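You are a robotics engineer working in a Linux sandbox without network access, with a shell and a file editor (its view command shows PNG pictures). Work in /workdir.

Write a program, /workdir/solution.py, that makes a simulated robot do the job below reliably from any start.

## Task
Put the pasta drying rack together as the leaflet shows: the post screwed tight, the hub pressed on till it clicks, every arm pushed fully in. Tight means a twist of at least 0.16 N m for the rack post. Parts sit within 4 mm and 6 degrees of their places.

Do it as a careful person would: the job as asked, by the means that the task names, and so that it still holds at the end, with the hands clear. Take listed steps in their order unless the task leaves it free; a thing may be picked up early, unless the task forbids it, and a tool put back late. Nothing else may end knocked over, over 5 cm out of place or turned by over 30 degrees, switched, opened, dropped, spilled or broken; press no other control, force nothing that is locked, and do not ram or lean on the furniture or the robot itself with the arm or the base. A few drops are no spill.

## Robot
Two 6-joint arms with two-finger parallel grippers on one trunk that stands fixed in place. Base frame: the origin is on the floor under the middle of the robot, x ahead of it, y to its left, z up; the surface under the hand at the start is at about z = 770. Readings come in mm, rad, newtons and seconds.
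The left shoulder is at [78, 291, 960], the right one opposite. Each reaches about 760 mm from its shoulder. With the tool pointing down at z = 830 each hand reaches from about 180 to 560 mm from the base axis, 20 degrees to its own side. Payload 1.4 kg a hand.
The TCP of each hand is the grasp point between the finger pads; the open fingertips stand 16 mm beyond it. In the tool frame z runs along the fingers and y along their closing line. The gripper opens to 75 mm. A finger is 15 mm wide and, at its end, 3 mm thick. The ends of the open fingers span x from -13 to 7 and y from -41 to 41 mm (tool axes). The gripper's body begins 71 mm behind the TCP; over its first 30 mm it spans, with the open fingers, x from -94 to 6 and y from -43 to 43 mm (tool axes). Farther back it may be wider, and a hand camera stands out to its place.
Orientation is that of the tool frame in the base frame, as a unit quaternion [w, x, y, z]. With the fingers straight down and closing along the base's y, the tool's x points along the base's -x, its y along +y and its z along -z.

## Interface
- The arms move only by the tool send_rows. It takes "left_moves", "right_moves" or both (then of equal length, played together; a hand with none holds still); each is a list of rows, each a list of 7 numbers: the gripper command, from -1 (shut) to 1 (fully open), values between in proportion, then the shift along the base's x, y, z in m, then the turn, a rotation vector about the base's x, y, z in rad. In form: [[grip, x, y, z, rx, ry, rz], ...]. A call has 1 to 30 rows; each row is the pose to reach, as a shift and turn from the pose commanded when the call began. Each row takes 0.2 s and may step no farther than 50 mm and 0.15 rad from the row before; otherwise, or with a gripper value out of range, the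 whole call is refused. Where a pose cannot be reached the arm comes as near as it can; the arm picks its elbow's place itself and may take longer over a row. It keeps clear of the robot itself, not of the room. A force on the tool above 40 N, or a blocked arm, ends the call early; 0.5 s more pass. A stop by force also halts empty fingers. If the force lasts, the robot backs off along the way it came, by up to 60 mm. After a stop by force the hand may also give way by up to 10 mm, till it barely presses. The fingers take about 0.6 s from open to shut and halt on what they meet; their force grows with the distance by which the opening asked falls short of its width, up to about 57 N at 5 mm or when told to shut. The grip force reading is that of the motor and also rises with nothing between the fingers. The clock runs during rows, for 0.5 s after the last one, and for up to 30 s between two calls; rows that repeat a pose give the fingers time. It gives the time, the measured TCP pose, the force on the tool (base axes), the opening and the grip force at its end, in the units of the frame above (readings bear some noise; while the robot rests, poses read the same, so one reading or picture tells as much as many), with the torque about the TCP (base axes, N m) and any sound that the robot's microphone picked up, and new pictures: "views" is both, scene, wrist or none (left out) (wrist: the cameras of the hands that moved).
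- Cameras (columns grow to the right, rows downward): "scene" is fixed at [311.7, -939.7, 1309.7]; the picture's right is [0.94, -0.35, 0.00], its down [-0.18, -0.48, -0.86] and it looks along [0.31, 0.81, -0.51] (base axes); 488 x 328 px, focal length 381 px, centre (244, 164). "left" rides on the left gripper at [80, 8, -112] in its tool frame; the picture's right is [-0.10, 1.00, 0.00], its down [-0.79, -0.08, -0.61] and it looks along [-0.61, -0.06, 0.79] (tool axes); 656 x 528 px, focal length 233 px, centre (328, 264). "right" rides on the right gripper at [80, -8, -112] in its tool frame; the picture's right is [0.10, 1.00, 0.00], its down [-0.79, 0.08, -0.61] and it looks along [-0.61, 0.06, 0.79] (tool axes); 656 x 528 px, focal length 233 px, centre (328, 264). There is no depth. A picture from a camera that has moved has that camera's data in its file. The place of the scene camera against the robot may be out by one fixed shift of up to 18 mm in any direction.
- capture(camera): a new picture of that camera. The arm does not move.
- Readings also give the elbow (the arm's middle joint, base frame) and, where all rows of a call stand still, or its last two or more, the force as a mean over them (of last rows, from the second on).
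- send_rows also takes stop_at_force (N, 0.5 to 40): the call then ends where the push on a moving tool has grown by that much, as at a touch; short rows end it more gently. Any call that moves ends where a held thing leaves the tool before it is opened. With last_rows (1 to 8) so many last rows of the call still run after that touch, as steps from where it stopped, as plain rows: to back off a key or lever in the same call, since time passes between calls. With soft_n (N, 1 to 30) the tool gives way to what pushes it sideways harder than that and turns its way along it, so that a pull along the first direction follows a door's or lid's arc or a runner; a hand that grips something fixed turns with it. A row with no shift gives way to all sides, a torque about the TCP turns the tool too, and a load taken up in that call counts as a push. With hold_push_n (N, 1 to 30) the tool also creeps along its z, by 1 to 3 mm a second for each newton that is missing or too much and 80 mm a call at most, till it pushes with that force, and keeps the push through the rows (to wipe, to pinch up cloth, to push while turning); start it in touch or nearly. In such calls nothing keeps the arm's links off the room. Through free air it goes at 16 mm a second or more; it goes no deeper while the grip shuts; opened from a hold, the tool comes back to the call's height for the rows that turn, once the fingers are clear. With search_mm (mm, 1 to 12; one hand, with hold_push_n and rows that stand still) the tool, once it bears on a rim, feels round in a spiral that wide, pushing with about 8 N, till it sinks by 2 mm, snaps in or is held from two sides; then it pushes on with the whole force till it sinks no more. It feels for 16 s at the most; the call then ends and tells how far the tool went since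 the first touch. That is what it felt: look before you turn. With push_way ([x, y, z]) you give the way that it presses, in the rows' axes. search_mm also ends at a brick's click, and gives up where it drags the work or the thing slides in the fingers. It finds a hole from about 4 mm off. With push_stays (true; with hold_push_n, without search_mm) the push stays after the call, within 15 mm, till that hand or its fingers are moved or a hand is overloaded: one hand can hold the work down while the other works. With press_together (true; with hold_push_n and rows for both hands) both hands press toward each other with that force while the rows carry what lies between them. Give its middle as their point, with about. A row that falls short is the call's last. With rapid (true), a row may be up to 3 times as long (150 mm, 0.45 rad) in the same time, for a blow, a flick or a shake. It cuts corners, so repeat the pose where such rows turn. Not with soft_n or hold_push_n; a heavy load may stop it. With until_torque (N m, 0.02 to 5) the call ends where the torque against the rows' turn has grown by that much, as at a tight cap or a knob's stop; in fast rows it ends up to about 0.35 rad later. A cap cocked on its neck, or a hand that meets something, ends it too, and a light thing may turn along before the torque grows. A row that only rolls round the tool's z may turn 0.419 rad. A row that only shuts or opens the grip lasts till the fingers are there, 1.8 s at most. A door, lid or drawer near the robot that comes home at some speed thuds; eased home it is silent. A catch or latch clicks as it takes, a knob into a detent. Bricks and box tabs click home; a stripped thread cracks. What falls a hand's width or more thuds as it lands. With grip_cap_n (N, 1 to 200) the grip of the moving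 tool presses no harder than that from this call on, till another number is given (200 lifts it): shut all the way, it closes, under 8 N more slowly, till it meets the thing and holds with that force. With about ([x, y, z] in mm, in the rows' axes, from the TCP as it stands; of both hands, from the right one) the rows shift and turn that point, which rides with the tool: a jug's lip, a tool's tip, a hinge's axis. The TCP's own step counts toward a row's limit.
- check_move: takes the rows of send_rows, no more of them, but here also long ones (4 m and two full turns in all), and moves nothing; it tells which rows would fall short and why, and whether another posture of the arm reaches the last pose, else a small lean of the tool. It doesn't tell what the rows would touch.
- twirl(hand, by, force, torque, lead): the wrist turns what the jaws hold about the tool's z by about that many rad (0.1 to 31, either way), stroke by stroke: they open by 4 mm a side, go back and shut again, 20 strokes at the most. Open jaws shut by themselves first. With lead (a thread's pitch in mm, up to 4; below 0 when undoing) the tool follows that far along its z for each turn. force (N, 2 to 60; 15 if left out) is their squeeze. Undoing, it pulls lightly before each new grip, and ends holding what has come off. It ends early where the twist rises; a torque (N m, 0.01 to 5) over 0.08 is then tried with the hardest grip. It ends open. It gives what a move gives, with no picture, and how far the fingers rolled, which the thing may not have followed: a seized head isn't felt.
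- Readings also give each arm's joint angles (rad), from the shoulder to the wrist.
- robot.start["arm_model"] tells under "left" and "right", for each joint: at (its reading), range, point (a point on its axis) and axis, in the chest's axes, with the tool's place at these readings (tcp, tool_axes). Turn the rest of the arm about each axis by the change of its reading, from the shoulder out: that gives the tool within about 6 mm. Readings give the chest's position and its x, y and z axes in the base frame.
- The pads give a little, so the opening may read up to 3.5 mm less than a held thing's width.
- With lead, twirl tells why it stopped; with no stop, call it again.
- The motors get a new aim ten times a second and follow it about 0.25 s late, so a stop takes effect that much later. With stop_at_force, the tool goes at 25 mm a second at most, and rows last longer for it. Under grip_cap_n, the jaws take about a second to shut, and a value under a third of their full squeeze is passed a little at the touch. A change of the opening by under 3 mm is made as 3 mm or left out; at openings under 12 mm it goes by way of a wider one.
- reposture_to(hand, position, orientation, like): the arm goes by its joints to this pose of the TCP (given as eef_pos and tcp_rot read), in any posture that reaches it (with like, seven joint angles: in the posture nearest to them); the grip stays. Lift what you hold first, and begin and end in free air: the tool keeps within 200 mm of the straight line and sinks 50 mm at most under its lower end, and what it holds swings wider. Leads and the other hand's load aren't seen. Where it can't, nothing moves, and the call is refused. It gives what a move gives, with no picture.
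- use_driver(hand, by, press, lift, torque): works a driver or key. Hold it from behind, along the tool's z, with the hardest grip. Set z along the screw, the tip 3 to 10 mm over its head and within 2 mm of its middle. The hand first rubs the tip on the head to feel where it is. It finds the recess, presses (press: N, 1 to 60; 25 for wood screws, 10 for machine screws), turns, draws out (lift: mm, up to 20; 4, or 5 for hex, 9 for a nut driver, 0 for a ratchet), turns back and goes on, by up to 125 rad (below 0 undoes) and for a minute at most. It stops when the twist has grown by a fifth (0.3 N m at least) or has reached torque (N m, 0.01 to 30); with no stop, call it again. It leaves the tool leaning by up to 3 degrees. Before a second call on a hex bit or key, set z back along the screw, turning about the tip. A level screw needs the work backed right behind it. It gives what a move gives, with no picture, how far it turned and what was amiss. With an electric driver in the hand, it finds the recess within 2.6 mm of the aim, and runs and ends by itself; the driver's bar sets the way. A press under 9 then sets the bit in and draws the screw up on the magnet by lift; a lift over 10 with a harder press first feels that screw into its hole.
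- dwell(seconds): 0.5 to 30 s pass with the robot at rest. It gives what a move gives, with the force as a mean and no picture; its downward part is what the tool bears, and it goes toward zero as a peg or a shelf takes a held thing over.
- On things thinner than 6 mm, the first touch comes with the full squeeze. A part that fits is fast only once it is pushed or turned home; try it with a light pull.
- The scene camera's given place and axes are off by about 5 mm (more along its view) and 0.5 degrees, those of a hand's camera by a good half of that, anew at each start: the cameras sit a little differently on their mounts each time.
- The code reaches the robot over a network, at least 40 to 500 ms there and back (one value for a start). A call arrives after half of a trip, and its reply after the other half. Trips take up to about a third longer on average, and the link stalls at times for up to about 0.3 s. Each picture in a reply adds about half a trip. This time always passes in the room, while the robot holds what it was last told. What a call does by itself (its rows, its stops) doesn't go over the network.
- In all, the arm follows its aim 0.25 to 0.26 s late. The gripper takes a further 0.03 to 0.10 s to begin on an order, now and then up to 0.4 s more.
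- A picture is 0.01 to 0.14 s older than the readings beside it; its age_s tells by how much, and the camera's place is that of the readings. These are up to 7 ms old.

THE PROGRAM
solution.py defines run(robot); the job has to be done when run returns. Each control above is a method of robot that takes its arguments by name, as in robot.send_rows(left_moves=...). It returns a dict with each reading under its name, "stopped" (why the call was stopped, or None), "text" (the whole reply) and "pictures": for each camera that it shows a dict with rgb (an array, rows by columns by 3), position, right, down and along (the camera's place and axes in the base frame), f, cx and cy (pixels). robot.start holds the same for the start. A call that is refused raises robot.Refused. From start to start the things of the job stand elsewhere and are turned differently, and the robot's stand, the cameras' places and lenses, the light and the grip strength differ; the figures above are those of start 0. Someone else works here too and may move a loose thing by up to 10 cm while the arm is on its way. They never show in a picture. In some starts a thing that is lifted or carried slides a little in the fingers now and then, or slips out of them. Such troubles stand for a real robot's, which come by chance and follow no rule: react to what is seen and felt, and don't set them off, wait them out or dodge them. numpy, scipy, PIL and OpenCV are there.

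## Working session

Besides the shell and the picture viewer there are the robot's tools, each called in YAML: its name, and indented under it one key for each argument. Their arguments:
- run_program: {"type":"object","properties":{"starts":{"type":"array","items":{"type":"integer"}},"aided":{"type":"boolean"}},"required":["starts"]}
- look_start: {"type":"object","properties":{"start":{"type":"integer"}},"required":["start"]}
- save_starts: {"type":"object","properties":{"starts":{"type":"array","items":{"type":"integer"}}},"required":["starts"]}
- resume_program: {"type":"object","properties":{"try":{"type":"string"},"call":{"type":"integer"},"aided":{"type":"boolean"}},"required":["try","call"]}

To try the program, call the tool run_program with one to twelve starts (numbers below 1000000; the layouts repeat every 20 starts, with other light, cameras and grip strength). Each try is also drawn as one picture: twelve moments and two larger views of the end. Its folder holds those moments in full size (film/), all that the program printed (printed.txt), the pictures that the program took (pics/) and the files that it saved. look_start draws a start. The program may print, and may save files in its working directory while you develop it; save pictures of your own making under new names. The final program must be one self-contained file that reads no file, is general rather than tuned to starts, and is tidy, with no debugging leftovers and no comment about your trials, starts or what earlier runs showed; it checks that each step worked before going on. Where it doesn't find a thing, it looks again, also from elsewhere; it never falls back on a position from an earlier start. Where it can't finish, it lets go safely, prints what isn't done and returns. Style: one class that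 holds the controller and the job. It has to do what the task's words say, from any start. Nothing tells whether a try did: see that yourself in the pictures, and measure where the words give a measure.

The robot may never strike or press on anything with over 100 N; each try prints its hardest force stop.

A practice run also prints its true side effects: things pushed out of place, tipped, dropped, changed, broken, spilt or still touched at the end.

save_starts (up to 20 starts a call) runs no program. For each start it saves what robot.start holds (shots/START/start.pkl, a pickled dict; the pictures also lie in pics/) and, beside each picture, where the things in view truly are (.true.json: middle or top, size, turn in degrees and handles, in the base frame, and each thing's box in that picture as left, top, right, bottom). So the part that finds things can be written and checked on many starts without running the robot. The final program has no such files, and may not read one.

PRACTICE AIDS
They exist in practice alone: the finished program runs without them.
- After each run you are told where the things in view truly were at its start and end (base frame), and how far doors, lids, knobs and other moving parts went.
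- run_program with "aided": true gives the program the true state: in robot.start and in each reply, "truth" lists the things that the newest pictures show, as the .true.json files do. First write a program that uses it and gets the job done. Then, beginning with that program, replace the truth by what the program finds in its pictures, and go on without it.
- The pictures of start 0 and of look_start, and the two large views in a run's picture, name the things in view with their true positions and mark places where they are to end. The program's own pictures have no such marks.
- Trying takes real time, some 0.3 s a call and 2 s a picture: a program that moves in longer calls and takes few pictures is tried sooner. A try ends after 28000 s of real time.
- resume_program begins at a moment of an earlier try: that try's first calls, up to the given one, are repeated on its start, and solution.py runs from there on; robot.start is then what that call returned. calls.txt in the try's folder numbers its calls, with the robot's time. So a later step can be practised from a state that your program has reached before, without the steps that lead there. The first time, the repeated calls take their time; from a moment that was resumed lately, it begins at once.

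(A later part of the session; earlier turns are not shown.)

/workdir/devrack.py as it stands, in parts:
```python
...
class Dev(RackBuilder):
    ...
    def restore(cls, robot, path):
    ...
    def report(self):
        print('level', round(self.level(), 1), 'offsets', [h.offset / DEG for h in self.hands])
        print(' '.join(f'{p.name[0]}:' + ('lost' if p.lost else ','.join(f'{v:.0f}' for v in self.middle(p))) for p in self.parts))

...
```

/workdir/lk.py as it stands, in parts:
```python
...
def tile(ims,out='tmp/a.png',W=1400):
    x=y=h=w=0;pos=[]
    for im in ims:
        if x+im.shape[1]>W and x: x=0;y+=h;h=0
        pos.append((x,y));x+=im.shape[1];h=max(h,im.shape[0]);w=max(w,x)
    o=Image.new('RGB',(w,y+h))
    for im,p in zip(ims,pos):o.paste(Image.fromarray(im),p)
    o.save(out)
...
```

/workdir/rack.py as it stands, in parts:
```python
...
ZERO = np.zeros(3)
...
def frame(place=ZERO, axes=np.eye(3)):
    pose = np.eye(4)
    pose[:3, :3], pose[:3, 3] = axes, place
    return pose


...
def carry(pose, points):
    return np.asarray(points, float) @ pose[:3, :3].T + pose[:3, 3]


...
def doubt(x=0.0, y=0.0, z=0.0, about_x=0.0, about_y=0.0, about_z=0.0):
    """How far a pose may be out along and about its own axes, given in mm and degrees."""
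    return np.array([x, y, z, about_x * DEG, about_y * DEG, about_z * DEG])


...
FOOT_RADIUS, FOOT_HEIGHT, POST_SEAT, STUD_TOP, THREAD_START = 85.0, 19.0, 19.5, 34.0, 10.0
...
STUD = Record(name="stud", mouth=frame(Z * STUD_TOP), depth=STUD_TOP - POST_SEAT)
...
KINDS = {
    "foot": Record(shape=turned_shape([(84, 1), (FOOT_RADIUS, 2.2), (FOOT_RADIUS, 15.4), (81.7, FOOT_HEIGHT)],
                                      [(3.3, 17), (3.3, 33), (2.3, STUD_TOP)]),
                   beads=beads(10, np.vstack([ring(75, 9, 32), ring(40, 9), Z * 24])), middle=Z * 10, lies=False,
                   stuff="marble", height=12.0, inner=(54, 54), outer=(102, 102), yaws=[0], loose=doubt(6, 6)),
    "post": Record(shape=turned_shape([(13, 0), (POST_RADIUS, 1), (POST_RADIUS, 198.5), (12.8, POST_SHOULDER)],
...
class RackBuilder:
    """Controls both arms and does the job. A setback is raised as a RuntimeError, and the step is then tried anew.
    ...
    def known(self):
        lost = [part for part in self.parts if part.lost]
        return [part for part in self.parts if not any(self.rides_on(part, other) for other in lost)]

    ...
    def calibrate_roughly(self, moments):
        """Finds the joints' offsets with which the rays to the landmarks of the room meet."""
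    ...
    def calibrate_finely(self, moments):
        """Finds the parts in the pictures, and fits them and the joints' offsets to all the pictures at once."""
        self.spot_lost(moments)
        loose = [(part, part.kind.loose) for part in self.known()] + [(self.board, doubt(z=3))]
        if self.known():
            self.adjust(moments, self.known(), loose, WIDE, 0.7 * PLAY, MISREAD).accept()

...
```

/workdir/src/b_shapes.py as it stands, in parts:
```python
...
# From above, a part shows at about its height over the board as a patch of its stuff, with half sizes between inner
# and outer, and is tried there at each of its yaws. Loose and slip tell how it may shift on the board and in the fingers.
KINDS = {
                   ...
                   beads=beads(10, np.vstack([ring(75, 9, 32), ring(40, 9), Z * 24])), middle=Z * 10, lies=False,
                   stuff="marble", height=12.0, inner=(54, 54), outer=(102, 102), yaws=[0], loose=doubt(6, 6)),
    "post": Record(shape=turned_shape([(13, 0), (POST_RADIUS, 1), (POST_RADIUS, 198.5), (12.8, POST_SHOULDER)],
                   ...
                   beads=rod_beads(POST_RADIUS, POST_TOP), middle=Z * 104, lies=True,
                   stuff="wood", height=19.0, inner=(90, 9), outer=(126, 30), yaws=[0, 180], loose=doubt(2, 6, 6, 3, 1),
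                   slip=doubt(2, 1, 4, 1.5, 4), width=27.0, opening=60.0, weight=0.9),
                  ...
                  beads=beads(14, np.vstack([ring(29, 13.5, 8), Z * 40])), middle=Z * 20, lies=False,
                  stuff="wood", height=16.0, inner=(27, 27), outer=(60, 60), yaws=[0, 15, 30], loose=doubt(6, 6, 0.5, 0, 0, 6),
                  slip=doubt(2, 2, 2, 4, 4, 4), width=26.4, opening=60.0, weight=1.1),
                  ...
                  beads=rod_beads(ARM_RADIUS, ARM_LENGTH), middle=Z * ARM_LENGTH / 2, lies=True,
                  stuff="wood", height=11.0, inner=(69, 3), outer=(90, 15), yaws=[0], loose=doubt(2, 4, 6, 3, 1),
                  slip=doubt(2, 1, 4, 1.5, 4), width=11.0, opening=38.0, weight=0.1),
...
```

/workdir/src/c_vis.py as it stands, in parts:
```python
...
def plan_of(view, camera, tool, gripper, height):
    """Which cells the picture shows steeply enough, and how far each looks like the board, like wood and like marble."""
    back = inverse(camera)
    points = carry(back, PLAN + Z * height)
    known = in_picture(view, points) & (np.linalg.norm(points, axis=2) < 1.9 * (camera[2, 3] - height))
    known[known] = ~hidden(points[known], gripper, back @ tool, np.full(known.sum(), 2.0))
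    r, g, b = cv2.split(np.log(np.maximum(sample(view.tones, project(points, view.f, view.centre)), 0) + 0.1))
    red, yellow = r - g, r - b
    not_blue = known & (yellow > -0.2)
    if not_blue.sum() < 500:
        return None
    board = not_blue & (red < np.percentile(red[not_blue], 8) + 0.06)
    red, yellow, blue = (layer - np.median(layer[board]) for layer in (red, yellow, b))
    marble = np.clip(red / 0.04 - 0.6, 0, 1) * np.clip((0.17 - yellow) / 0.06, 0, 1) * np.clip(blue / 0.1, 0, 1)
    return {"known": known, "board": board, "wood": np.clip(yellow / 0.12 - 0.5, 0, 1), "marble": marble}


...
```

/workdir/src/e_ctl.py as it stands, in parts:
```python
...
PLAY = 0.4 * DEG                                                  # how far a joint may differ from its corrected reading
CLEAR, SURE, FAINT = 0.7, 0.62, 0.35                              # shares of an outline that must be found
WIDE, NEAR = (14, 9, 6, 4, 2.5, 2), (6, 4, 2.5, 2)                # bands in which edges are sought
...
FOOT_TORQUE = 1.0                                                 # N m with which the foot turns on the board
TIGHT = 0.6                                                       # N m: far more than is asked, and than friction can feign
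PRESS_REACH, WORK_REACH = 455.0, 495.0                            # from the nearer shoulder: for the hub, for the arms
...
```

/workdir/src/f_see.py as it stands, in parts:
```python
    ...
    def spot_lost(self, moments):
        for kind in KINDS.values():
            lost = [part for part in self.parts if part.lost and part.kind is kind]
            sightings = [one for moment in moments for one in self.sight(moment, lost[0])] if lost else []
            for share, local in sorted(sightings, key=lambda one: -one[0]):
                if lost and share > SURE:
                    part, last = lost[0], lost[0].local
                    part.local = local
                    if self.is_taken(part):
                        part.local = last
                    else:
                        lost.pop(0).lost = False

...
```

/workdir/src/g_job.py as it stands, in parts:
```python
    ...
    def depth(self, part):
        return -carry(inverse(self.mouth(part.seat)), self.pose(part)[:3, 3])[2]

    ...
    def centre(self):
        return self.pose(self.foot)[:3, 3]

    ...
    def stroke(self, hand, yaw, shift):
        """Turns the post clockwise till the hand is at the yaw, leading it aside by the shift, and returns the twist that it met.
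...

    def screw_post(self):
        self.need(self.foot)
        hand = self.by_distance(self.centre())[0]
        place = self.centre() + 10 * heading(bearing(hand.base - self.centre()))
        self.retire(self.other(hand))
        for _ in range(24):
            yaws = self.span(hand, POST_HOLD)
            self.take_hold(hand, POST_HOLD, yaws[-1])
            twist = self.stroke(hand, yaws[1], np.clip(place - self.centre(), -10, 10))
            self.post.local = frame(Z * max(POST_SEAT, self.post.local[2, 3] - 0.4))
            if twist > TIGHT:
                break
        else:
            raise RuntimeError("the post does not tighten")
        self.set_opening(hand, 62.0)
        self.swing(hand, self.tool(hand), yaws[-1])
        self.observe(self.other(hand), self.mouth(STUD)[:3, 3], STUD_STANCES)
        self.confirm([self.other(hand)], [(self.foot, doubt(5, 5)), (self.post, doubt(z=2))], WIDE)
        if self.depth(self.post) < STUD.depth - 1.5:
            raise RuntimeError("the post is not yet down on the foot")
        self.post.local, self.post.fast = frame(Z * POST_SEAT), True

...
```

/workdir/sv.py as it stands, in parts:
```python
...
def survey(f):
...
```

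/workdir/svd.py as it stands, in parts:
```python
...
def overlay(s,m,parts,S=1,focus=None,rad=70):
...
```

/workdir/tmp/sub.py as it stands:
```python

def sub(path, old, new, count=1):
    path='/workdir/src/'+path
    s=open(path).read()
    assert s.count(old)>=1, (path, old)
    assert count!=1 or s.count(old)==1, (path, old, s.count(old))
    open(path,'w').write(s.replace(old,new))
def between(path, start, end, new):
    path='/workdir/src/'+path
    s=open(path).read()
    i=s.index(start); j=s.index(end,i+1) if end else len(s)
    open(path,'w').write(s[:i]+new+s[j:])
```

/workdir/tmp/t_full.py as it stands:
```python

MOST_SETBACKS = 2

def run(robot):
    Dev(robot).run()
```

```bash
cd /workdir; grep -E "stroke|==|Setback|push" runs/032_start3/printed.txt | cut -c1-170 | head -90
```

```text
== survey call 0 t 0.0 rack None
== stand_post call 16 t 36.5 rack [639.14 -139.34 781.14]
  [36] push 1:1.5 2:2.1 3:2.9 4:4.1
  [39] push 3:3.6 5:4.5 7:12.3
== screw_post call 42 t 105.5 rack [640.93 -140.15 781.14]
  [49] stroke r 80->-45 got -44 twist 0.73 shift [-8 -3] moved [-3 -6] at [636 -146]
Setback: the post is not yet down on the foot.
== screw_post call 57 t 151.6 rack [640.65 -151.92 781.14]
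  [66] stroke r 79->-46 got -45 twist 0.19 shift [-5 -7] moved [0 0] at [636 -147]
  [72] stroke r 80->-45 got -45 twist 0.18 shift [-3 -6] moved [0 0] at [634 -148]
  [78] stroke r 80->-45 got -45 twist -0.07 shift [0 -4] moved [0 0] at [631 -150]
  [84] stroke r 79->-45 got -46 twist 0.05 shift [1 -1] moved [0 0] at [630 -153]
  [91] stroke r 79->-46 got -46 twist 0.15 shift [0 2] moved [0 0] at [631 -157]
  [97] stroke r 79->-46 got -47 twist -0.11 shift [-1 6] moved [0 0] at [632 -160]
  [104] stroke r 79->-46 got -47 twist 0.21 shift [-3 10] moved [0 0] at [634 -165]
  [110] stroke r 78->-47 got -48 twist 0.39 shift [-3 10] moved [0 0] at [634 -167]
  [116] stroke r 78->-47 got -49 twist 0.23 shift [-3 10] moved [0 0] at [634 -170]
  [122] stroke r 77->-47 got -49 twist -0.12 shift [-3 10] moved [0 0] at [634 -173]
  [128] stroke r 77->-48 got -44 twist 1.18 shift [-4 10] moved [6 18] at [641 -159]
== seat_hub call 132 t 350.9 rack [644.47 -159.69 781.14]
  [139] stroke r 78->-46 got -47 twist 0.07 shift [-52 4] moved [-49 -5] at [593 -164]
  [145] stroke r 84->-46 got -46 twist 0.27 shift [-52 8] moved [-48 6] at [547 -157]
  [151] stroke r 86->-44 got -44 twist 0.07 shift [-58 9] moved [-53 8] at [495 -150]
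  [172] push 1.5:1.2 3:2.5 5:6.2
  [182] push 6:13.8 8:15.2 10:15.7 12:16.0 14:16.6 16:17.3 18:17.8 20:19.8 22:20.7 24:22.1
== place_rack call 186 t 474.1 rack [494.73 -146.86 781.14]
  [197] stroke r 89->-41 got -41 twist 0.81 shift [-4 50] moved [4 52] at [498 -95]
  [203] stroke r 95->-35 got -35 twist 0.47 shift [-12 49] moved [-5 55] at [495 -41]
== fit_arm call 205 t 525.7 rack [494.69 -41.34 781.14]
  [231] push 3:2.9 6:3.6
  [238] push 10:4.1 10:4.5 10:4.7 11:5.1 11:16.1 12:24.2 12:24.5
== fit_arm call 242 t 595.6 rack [495.48 -38.95 781.14]
  [249] stroke r 86->-7 got -9 twist -0.40 shift [-9 -6] moved [-4 -15] at [491 -55]
  [271] push 3:4.1
  [275] push 10:13.2 10:22.5 10:24.4 11:24.5
== fit_arm call 279 t 669.1 rack [487.69 -51.37 781.14]
  [287] stroke r 85->-13 got -15 twist -0.25 shift [-2 7] moved [5 -3] at [493 -56]
  [309] push 3:3.9
  [313] push 10:9.5 10:19.3 10:24.9 11:25.2
== fit_arm call 317 t 745.3 rack [492.33 -52.03 781.14]
  [324] stroke r 85->-4 got -6 twist -0.29 shift [-7 6] moved [-2 2] at [491 -50]
  [333] stroke r 50->38 got 37 twist -0.36 shift [-1 3] moved [0 3] at [487 -46]
  [352] push 3:3.1 6:3.3 8.5:4.4
  [356] push 10:10.2 10:17.7 10:23.7 11:24.1
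== fit_arm call 360 t 831.1 rack [487.01 -42.85 781.14]
  [375] stroke l -14->-64 got -67 twist -0.33 shift [-7 -1] moved [-10 -11] at [482 -56]
  [400] push 3:2.5 6:4.5
  [405] push 10:11.3 10:18.4 10:21.9 11:22.5 11:22.7
== fit_arm call 409 t 930.3 rack [476.79 -55.56 781.14]
  [416] stroke l -16->-65 got -67 twist -0.21 shift [10 10] moved [7 0] at [483 -56]
  [424] stroke l -20->-58 got -61 twist -0.37 shift [5 8] moved [-1 -2] at [480 -56]
  [447] push 3:3.8
  [457] push 10:13.9 10:16.0 10:17.0 11:18.1 11:19.1 12:20.3 12:21.2 13:22.2 13:23.2 13:23.8
== fit_arm call 461 t 1029.0 rack [476.04 -52.08 781.14]
  [471] stroke l -10->-65 got -68 twist -0.40 shift [8 8] moved [4 4] at [483 -50]
  [478] stroke l -15->-60 got -62 twist -0.39 shift [6 4] moved [1 -2] at [481 -52]
  [503] push 3:2.2 6:5.4
  [507] push 10:15.0 10:21.8 10:22.3 11:22.7
== fit_arm call 511 t 1134.6 rack [475.29 -50.43 781.14]
  [518] stroke l -11->-65 got -67 twist -0.24 shift [9 5] moved [7 -2] at [485 -53]
  [527] stroke l -14->-55 got -56 twist -0.23 shift [4 6] moved [1 -2] at [483 -55]
  [546] push 3:2.7 6:3.3 8.5:8.0
  [550] push 10:14.8 10:21.4 10:22.0 11:22.3
== inspect call 554 t 1222.3 rack [480.28 -54.72 781.14]
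```

View /workdir/runs/032_start3/film.png

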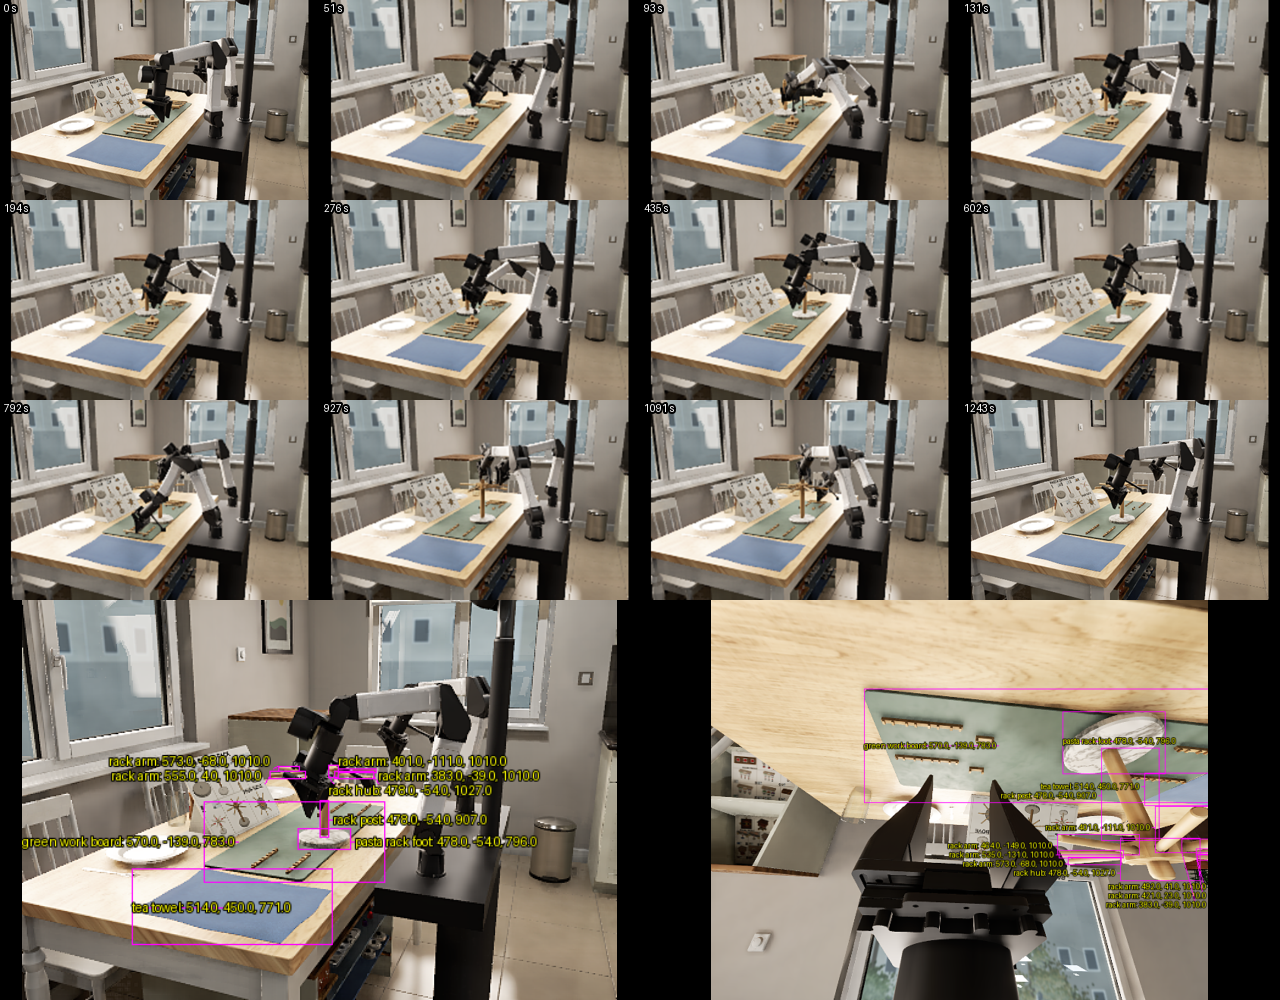

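```bash
cd /workdir; cat sv.py; cat svd.py; cat lk.py
```

```text
"""sv.py : redo the surveys offline"""
import sys,glob,time,pickle
from devrack import *
from svd import put_truth
from multiprocessing import Pool
cv2.setNumThreads(1)
TRUE={}
for v in pickle.load(open('tmp/perview.pkl','rb')): TRUE.setdefault(v[0],[]).append(v[4])
def survey(f):
    s=Dev.restore(None,f); s.save=lambda n:0; ms=s.moments; out=f[5:16]
    put_truth(s); truth=[s.middle(p) for p in s.parts]
    for p in s.parts: p.lost=True; p.local=None
    t=time.process_time()
    def err():
        if f not in TRUE: return ''
        d=np.array([step_between(c,s.tools_at(m)[m.views[0][0].index]) for c,m in zip(TRUE[f],ms)])
        return f' {np.linalg.norm(d[:,:3],axis=1).max():.0f}/{np.linalg.norm(d[:,3:],axis=1).max()/DEG:.1f}'
    RackBuilder.calibrate_roughly(s,ms); out+=err()
    log=[]; orig=s.sight
    def sight(m,p):
        r=orig(m,p)
        for sh,l in r:
            c=carry(s.board.local@l,p.kind.middle); d=min(length(c-x) for x,q in zip(truth,s.parts) if q.kind is p.kind)
            log.append((p.name.split()[0],d<22,sh))
        return r
    s.sight=sight
    for _ in range(2): s.calibrate_finely(ms); out+=err()+f' n={len(s.known())}'
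    e=[min(length(s.middle(p)-x) for x,q in zip(truth,s.parts) if q.kind is p.kind) if not p.lost else -1 for p in s.parts]
    out+=f' lvl {s.level():.1f} err '+' '.join(f'{x:.0f}' for x in e)+' | '
    for k in KINDS:
        out+=f"{k[0]} {max([x[2] for x in log if x[0]==k and x[1]],default=0):.2f}/{max([x[2] for x in log if x[0]==k and not x[1]],default=0):.2f} "
    return out+f'sl {max(np.abs(m.slack).max() for m in ms)/DEG:.1f} '+f'cpu {time.process_time()-t:.0f}'
if __name__=='__main__':
    fs=sorted(f for a in sys.argv[1:] for f in glob.glob(f'runs/{a}*/survey.snap'))
    with Pool(2) as p:
        for o in p.imap(survey,fs): print(o)
from devrack import *
from lk import tile
import sys,glob
def overlay(s,m,parts,S=1,focus=None,rad=70):
    tools=s.tools_at(m); h,v=m.views[0]
    back=inverse(tools[h.index]@h.mount); allp=parts+[p for p in s.known() if p not in parts]
    poses=back@np.array([s.pose(p,tools) for p in allp]+tools)
    body,pts,found,n,clear,w=mark_edges(v,[p.kind.shape for p in allp]+m.grippers,poses,len(parts),2)
    uv=project(np.einsum('nij,nj->ni',poses[body,:3,:3],pts[:,:3])+poses[body,:3,3],v.f,v.centre)
    ok=(np.abs(np.sum((uv-found)*n,1))<1)&(clear>.3)
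    im=cv2.resize(np.clip(v.tones*128,0,255).astype(np.uint8),None,fx=S,fy=S,interpolation=cv2.INTER_CUBIC)
    for p,g in zip(uv,ok): cv2.circle(im,tuple(((p+0.5)*S*16-8).astype(int).tolist()),12,(0,0,255) if g else (255,0,0),-1,cv2.LINE_AA,4)
    if focus is not None:
        c=np.clip(project(carry(back,focus),v.f,v.centre),rad,v.size-rad); im=im[int((c[1]-rad)*S):int((c[1]+rad)*S),int((c[0]-rad)*S):int((c[0]+rad)*S)]
    return im
def put_truth(s):
    L=s.level()
    s.foot.local=frame(np.array([638,-140,0.]))
    s.post.local=rod_frame(np.array([553,-327,801.5-779.3]),0.0)@frame(-Z*107)
    s.hub.local=frame(np.array([510,32,0.]))
    for a,y in zip(s.arms,(-526,-481,-436,-391,109,154,199,244)): a.local=rod_frame(np.array([520,y,793-779.3]),0.0)@frame(-Z*77.5)
    for p in s.parts:p.lost=False
if __name__=='__main__':
    s=Dev.restore(None,glob.glob(f'runs/{sys.argv[1]}*/survey.snap')[0]); ms=s.moments
    put_truth(s)
    tile([overlay(s,m,s.parts)[:300] for m in ms])
    for h in s.hands: print(h.mount[:3,3])
"""lk.py run call [crop-radius] : redo a look offline and draw the fitted edges"""
import sys,glob
from devrack import *
from PIL import Image
def load(run,call):
    f=glob.glob(f'/workdir/runs/{run}*/l{int(call):04d}.snap')[0]
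    s=Dev.restore(None,f); s.save=lambda n:0; s.play=lambda *a,**k:0
    return s
def draw(s,hands,parts,focus=None,rad=90,S=3,dots=True):
    m=RackBuilder.shoot(s,*hands); tools=s.tools_at(m); ims=[]
    for h,v in m.views:
        back=inverse(tools[h.index]@h.mount); allp=parts+[p for p in s.known() if p not in parts]
        poses=back@np.array([s.pose(p,tools) for p in allp]+tools)
        body,pts,found,n,clear,w=mark_edges(v,[p.kind.shape for p in allp]+m.grippers,poses,len(parts),2)
        uv=project(np.einsum('nij,nj->ni',poses[body,:3,:3],pts[:,:3])+poses[body,:3,3],v.f,v.centre)
        ok=(np.abs(np.sum((uv-found)*n,1))<1)&(clear>.3)
        im=cv2.resize(s.now['pictures'][h.name]['rgb'].astype(np.uint8),None,fx=S,fy=S,interpolation=cv2.INTER_CUBIC)
        if dots:
          for p,g in zip(uv,ok): cv2.circle(im,tuple(((p+0.5)*S*16-8).astype(int).tolist()),14,(0,0,255) if g else (255,0,0),-1,cv2.LINE_AA,4)
        if focus is not None:
            c=np.clip(project(carry(back,focus),v.f,v.centre),rad,v.size-rad); im=im[int((c[1]-rad)*S):int((c[1]+rad)*S),int((c[0]-rad)*S):int((c[0]+rad)*S)]
        ims.append(im)
    return ims
def tile(ims,out='tmp/a.png',W=1400):
    x=y=h=w=0;pos=[]
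    for im in ims:
        if x+im.shape[1]>W and x: x=0;y+=h;h=0
        pos.append((x,y));x+=im.shape[1];h=max(h,im.shape[0]);w=max(w,x)
    o=Image.new('RGB',(w,y+h))
    for im,p in zip(ims,pos):o.paste(Image.fromarray(im),p)
    o.save(out)
if __name__=='__main__':
    ims=[]; rad=int(sys.argv[2])
    for a in sys.argv[3:]:
        s=load(sys.argv[1],a); s.n=int(a); hands,loose,widths,measured=s.spec
        loose=[(next(q for q in s.parts if q.name==p.name),d) for p,d in loose]
        s.look(hands,loose,widths,measured); p=loose[-1][0] if loose[-1][0] is not s.foot else loose[0][0]
        focus=s.pose(p)[:3,3] if p.seat else s.middle(p)
        if p is s.foot and s.hub.parent is s.post: focus=s.middle(s.hub)
        ims+=draw(s,hands,measured or s.known(),focus if rad else None,rad,max(1,round(230/rad)) if rad else 1)
    tile(ims)
```

```bash
cd /workdir; OMP_NUM_THREADS=1 python3 sv.py 031 032; cat > tmp/q.py <<'E'
import sys; sys.path.insert(0,'/workdir')
from svd import *
s=Dev.restore(None,'runs/032_start22/survey.snap'); s.save=lambda n:0; ms=s.moments
RackBuilder.calibrate_roughly(s,ms)
orig=s.sight
def sight(m,p):
    r=orig(m,p)
    if p.kind is KINDS['arm']: print([ (round(float(sh),2),carry(s.board.local@l,p.kind.middle)[:2].round().tolist()) for sh,l in r])
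    return r
s.sight=sight
for _ in range(2): s.calibrate_finely(ms); s.report()
tile([overlay(s,m,s.known())[:380] for m in ms[:3]])
E
python3 tmp/q.py
```

```text
031_start1/ n=10 n=11 lvl 779.8 err 2 1 2 2 2 2 2 2 2 10 6 | f 0.55/0.74 p 0.91/0.65 h 0.87/0.42 a 0.92/0.61 sl 0.3 cpu 11
031_start17 n=11 n=11 lvl 780.5 err 2 2 2 2 2 2 2 3 2 3 3 | f 0.90/0.22 p 0.88/0.69 h 0.85/0.32 a 0.92/0.58 sl 0.4 cpu 12
031_start3/ n=11 n=11 lvl 782.1 err 3 1 3 3 2 4 4 4 5 4 4 | f 0.77/0.00 p 0.92/0.60 h 0.82/0.29 a 0.91/0.57 sl 0.2 cpu 9
032_start1/ n=10 n=11 lvl 779.7 err 2 1 2 2 2 2 2 2 2 10 6 | f 0.72/0.26 p 0.91/0.66 h 0.86/0.41 a 0.92/0.60 sl 0.3 cpu 10
032_start17 n=11 n=11 lvl 780.6 err 2 2 2 2 2 2 3 2 3 3 3 | f 0.73/0.20 p 0.91/0.68 h 0.82/0.32 a 0.92/0.76 sl 0.4 cpu 10
032_start22 n=11 n=11 lvl 779.8 err 2 1 1 2 1 1 1 9 2 11 286 | f 0.76/0.25 p 0.92/0.68 h 0.89/0.44 a 0.91/0.63 sl 0.3 cpu 9
032_start3/ n=11 n=11 lvl 781.1 err 3 2 2 4 6 2 2 2 5 2 3 | f 0.75/0.00 p 0.91/0.59 h 0.82/0.30 a 0.91/0.53 sl 0.2 cpu 10
[(0.88, [521.0, 198.0]), (0.88, [520.0, 107.0]), (0.89, [521.0, 152.0]), (0.46, [468.0, 172.0]), (0.41, [575.0, 176.0]), (0.17, [501.0, 610.0]), (0.25, [528.0, 604.0]), (0.47, [524.0, 247.0]), (0.48, [496.0, 285.0]), (0.36, [468.0, 283.0])]
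[(0.9, [521.0, 154.0]), (0.89, [521.0, 109.0]), (0.56, [585.0, 280.0]), (0.53, [572.0, 174.0]), (0.63, [795.0, 221.0]), (0.25, [527.0, 195.0])]
[(0.49, [464.0, 175.0])]
[(0.84, [525.0, -531.0]), (0.87, [524.0, -440.0]), (0.91, [526.0, -394.0]), (0.87, [524.0, -485.0]), (0.51, [576.0, -458.0]), (0.39, [469.0, -464.0])]
[(0.36, [541.0, 88.0])]
[]
level 779.7 offsets [array([0.06, 0.14, -0.03, 0.18, 0.25, 2.09]), array([-0.03, 0.12, -0.1, 1.67, -1.49, 1.41])]
f:640,-140,790 p:551,-328,801 h:511,32,799 a:522,-392,794 a:521,154,793 a:521,109,793 a:520,199,793 a:524,-485,787 a:522,-437,794 a:525,-533,785 a:802,220,797
level 779.8 offsets [array([0.04, 0.1, -0.05, 0.26, 0.18, 1.98]), array([0.01, 0.09, -0.05, 1.64, -1.39, 1.54])]
f:639,-141,790 p:550,-327,801 h:511,32,799 a:521,-392,794 a:521,154,793 a:521,109,793 a:521,199,793 a:524,-486,786 a:521,-437,794 a:524,-533,785 a:805,220,800
```

View /workdir/tmp/a.png

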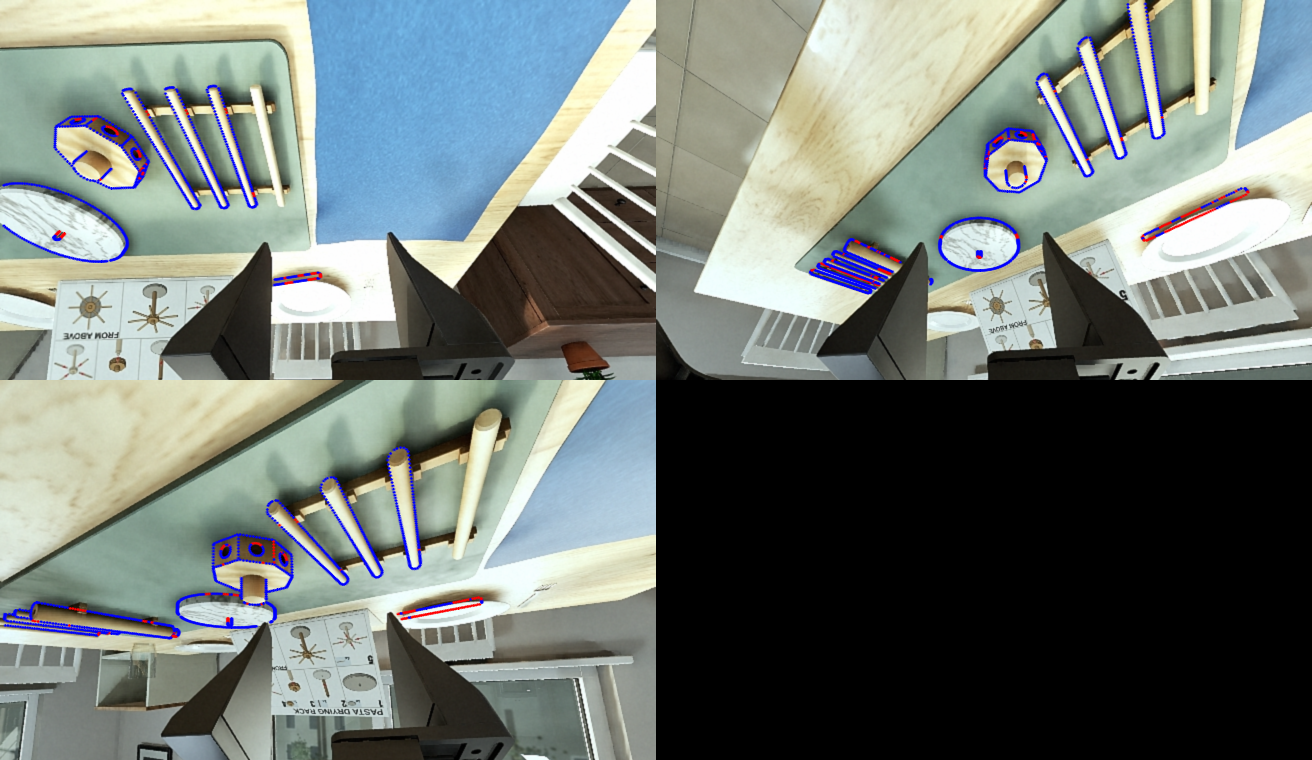

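```bash
cd /workdir; cat > tmp/e.py <<'E'
import sys; sys.path.insert(0,'/workdir/tmp')
from sub import *
sub('c_vis.py','''    red, yellow, blue = (layer - np.median(layer[board]) for layer in (red, yellow, b))
''','''    red, yellow, blue, bright = (layer - np.median(layer[board]) for layer in (red, yellow, b, r))
    wood = np.clip(np.maximum(yellow / 0.12 - 0.5, bright / 0.15 - 1.7), 0, 1)
''')
sub('c_vis.py','''"wood": np.clip(yellow / 0.12 - 0.5, 0, 1), "marble"''','''"wood": wood, "marble"''')
sub('g_job.py','''            twist = self.stroke(hand, yaws[1], np.clip(place - self.centre(), -10, 10))
            self.post.local = frame(Z * max(POST_SEAT, self.post.local[2, 3] - 0.4))
            if twist > TIGHT:
                break
''','''            nearly_down = self.depth(self.post) > STUD.depth - 1
            twist = self.stroke(hand, yaws[1], ZERO if nearly_down else np.clip(place - self.centre(), -10, 10))
            self.post.local = frame(Z * max(POST_SEAT, self.post.local[2, 3] - 0.4))
            if nearly_down and twist > TIGHT:
                break
''')
sub('g_job.py','''    def screw_post(self):
''','''    def screw_post(self):
        """The strokes lead the foot back from where it creeps. That feigns a twist, so the last ones go without."""
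''')
sub('e_ctl.py','TIGHT = 0.6  ','TIGHT = 0.7  ')
E
python3 tmp/e.py; ./mk.sh tmp/t_full.py;  OMP_NUM_THREADS=1 python3 sv.py 029 030 031 032; python3 tmp/q.py
```

```text
029_start1/ 4/1.1 2/0.4 n=10 3/0.2 n=11 lvl 779.8 err 2 1 2 2 2 2 2 2 2 10 6 | f 0.76/0.26 p 0.91/0.49 h 0.87/0.45 a 0.92/0.61 sl 0.3 cpu 10
029_start3/ 3/1.2 4/0.6 n=11 4/0.5 n=11 lvl 781.5 err 3 1 2 4 3 2 2 2 3 5 3 | f 0.76/0.00 p 0.90/0.59 h 0.83/0.22 a 0.91/0.63 sl 0.3 cpu 9
030_start10 4/0.9 2/0.5 n=11 2/0.7 n=11 lvl 780.5 err 2 2 2 2 2 2 2 4 5 6 3 | f 0.72/0.10 p 0.88/0.41 h 0.80/0.20 a 0.92/0.62 sl 0.3 cpu 9
030_start11 2/0.7 2/0.2 n=11 2/0.3 n=11 lvl 780.0 err 2 1 1 1 1 2 1 1 2 5 3 | f 0.76/0.68 p 0.91/0.65 h 0.85/0.30 a 0.92/0.71 sl 0.2 cpu 10
030_start14 3/1.0 3/0.3 n=11 3/0.4 n=11 lvl 780.6 err 2 1 3 3 3 3 1 3 3 4 6 | f 0.77/0.78 p 0.92/0.47 h 0.82/0.18 a 0.90/0.61 sl 0.3 cpu 9
030_start15 6/1.5 7/1.1 n=11 7/1.1 n=11 lvl 779.5 err 2 1 2 2 2 2 2 2 2 11 10 | f 0.77/0.80 p 0.89/0.46 h 0.86/0.23 a 0.91/0.57 sl 0.3 cpu 10
030_start16 4/0.7 3/0.2 n=11 3/0.3 n=11 lvl 780.4 err 3 2 3 2 3 3 3 2 2 8 5 | f 0.73/0.75 p 0.90/0.49 h 0.85/0.27 a 0.92/0.72 sl 0.4 cpu 11
030_start17 4/1.2 2/0.2 n=11 2/0.3 n=11 lvl 780.6 err 2 2 2 2 2 3 2 2 3 3 5 | f 0.70/0.21 p 0.91/0.50 h 0.83/0.00 a 0.92/0.58 sl 0.4 cpu 11
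030_start18 3/0.7 1/0.3 n=11 2/0.3 n=11 lvl 780.8 err 2 1 2 2 2 2 4 2 2 5 6 | f 0.79/0.24 p 0.92/0.48 h 0.84/0.22 a 0.91/0.63 sl 0.3 cpu 11
030_start19 3/1.5 3/0.8 n=11 3/0.8 n=11 lvl 780.0 err 1 4 2 2 2 2 2 3 3 5 3 | f 0.90/0.30 p 0.91/0.46 h 0.80/0.05 a 0.92/0.51 sl 0.4 cpu 11
030_start2/ 4/0.5 2/0.3 n=11 2/0.5 n=11 lvl 780.6 err 2 0 2 2 2 2 5 2 7 4 6 | f 0.78/0.19 p 0.92/0.61 h 0.85/0.20 a 0.91/0.54 sl 0.3 cpu 11
030_start20 5/1.0 3/0.6 n=11 3/0.4 n=11 lvl 780.0 err 1 2 1 4 2 2 1 1 1 7 4 | f 0.89/0.18 p 0.92/0.44 h 0.85/0.07 a 0.92/0.56 sl 0.4 cpu 11
030_start21 3/0.9 4/0.5 n=11 3/0.3 n=11 lvl 780.0 err 2 1 2 2 2 1 2 2 1 5 3 | f 0.77/0.73 p 0.91/0.45 h 0.85/0.21 a 0.92/0.60 sl 0.3 cpu 12
030_start8/ 3/0.9 2/0.4 n=11 2/0.4 n=11 lvl 779.4 err 1 0 1 1 1 1 2 2 1 10 9 | f 0.86/0.14 p 0.91/0.65 h 0.88/0.18 a 0.91/0.74 sl 0.3 cpu 11
031_start1/ n=10 n=11 lvl 779.8 err 2 1 2 2 2 2 2 2 2 10 6 | f 0.55/0.74 p 0.91/0.51 h 0.87/0.47 a 0.92/0.61 sl 0.3 cpu 12
031_start17 n=11 n=11 lvl 780.5 err 2 2 2 2 2 2 2 3 2 3 3 | f 0.90/0.22 p 0.88/0.47 h 0.85/0.00 a 0.92/0.58 sl 0.4 cpu 11
031_start3/ n=11 n=11 lvl 781.7 err 3 1 3 4 3 3 6 3 6 3 3 | f 0.77/0.00 p 0.92/0.60 h 0.82/0.26 a 0.90/0.63 sl 0.2 cpu 11
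032_start1/ n=10 n=11 lvl 779.7 err 2 1 2 2 2 2 2 2 2 10 6 | f 0.72/0.26 p 0.91/0.48 h 0.86/0.48 a 0.92/0.60 sl 0.3 cpu 12
032_start17 n=11 n=11 lvl 780.6 err 2 2 2 2 2 2 3 2 3 3 3 | f 0.73/0.20 p 0.91/0.49 h 0.82/0.00 a 0.92/0.76 sl 0.4 cpu 11
032_start22 n=11 n=11 lvl 780.3 err 2 1 2 2 2 2 2 1 10 2 11 | f 0.76/0.25 p 0.92/0.49 h 0.89/0.27 a 0.92/0.57 sl 0.3 cpu 10
032_start3/ n=11 n=11 lvl 781.1 err 3 2 2 4 6 2 2 2 5 2 3 | f 0.75/0.00 p 0.91/0.59 h 0.82/0.17 a 0.91/0.54 sl 0.2 cpu 10
[(0.88, [521.0, 197.0]), (0.88, [521.0, 242.0]), (0.88, [524.0, 151.0]), (0.88, [520.0, 107.0]), (0.46, [468.0, 172.0]), (0.43, [574.0, 174.0]), (0.57, [495.0, 297.0]), (0.3, [535.0, 288.0]), (0.47, [592.0, 291.0])]
[(0.89, [522.0, 109.0]), (0.9, [522.0, 154.0]), (0.52, [580.0, 280.0]), (0.43, [577.0, 172.0]), (0.92, [528.0, 199.0])]
[(0.49, [464.0, 175.0]), (0.29, [471.0, 221.0])]
[(0.84, [525.0, -531.0]), (0.88, [524.0, -485.0]), (0.87, [524.0, -440.0]), (0.91, [526.0, -394.0]), (0.51, [576.0, -458.0]), (0.39, [469.0, -464.0])]
[(0.36, [541.0, 88.0])]
[]
level 780.0 offsets [array([0.06, 0.15, -0.12, 0.27, 0.24, 2.01]), array([-0.03, 0.13, -0.14, 1.71, -1.4, 1.48])]
f:640,-141,790 p:551,-328,802 h:512,31,800 a:522,199,793 a:522,-392,794 a:522,154,793 a:522,109,793 a:522,244,793 a:525,-487,786 a:522,-437,794 a:525,-533,786
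level 780.3 offsets [array([0.06, 0.1, -0.08, 0.22, 0.25, 1.93]), array([-0.02, 0.11, -0.06, 1.54, -1.41, 1.55])]
f:640,-141,790 p:551,-328,802 h:512,32,800 a:521,199,793 a:521,-392,794 a:521,154,793 a:521,109,793 a:521,244,793 a:524,-487,785 a:522,-437,794 a:524,-533,785
```

```bash
cd /workdir; cat > tmp/e.py <<'E'
import sys; sys.path.insert(0,'/workdir/tmp')
from sub import *
sub('e_ctl.py','CLEAR, SURE, FAINT = 0.7, 0.62, 0.35                              #','CLEAR, FAINT = 0.7, 0.35                                          #')
sub('f_see.py','share > SURE','share > kind.sure')
sub('b_shapes.py','''yaws=[0], loose=doubt(6, 6)),''','''yaws=[0], sure=0.62, loose=doubt(6, 6)),''')
sub('b_shapes.py','''yaws=[0, 180], loose''','''yaws=[0, 180], sure=0.78, loose''')
sub('b_shapes.py','''yaws=[0, 15, 30], loose''','''yaws=[0, 15, 30], sure=0.62, loose''')
sub('b_shapes.py','''outer=(90, 15), yaws=[0], loose''','''outer=(90, 15), yaws=[0], sure=0.78, loose''')
sub('b_shapes.py','''# and outer, and is tried there at each of its yaws. Loose and slip tell how it may shift on the board and in the fingers.''',
'''# and outer. It is tried there at each of its yaws, and is sure when so great a share of its outline fits.
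# Loose and slip tell how it may shift on the board and in the fingers.''')
E
python3 tmp/e.py; grep -n SURE src/*.py; printf '\nMOST_SETBACKS = 6\n\ndef run(robot):\n    Dev(robot).run()\n' > tmp/t_full.py; ./mk.sh tmp/t_full.py;  timeout 500 python3 mock.py 2>&1 | grep -v "^  \[" | tail -4
```

```text
== fit_arm call 444 t 908.6 rack [489 -52 779]
== inspect call 486 t 986.1 rack [489 -52 779]
The rack is put together.
sim 1003.3000000000023 pics 139 calls 494 cpu 12.82986307144165
```

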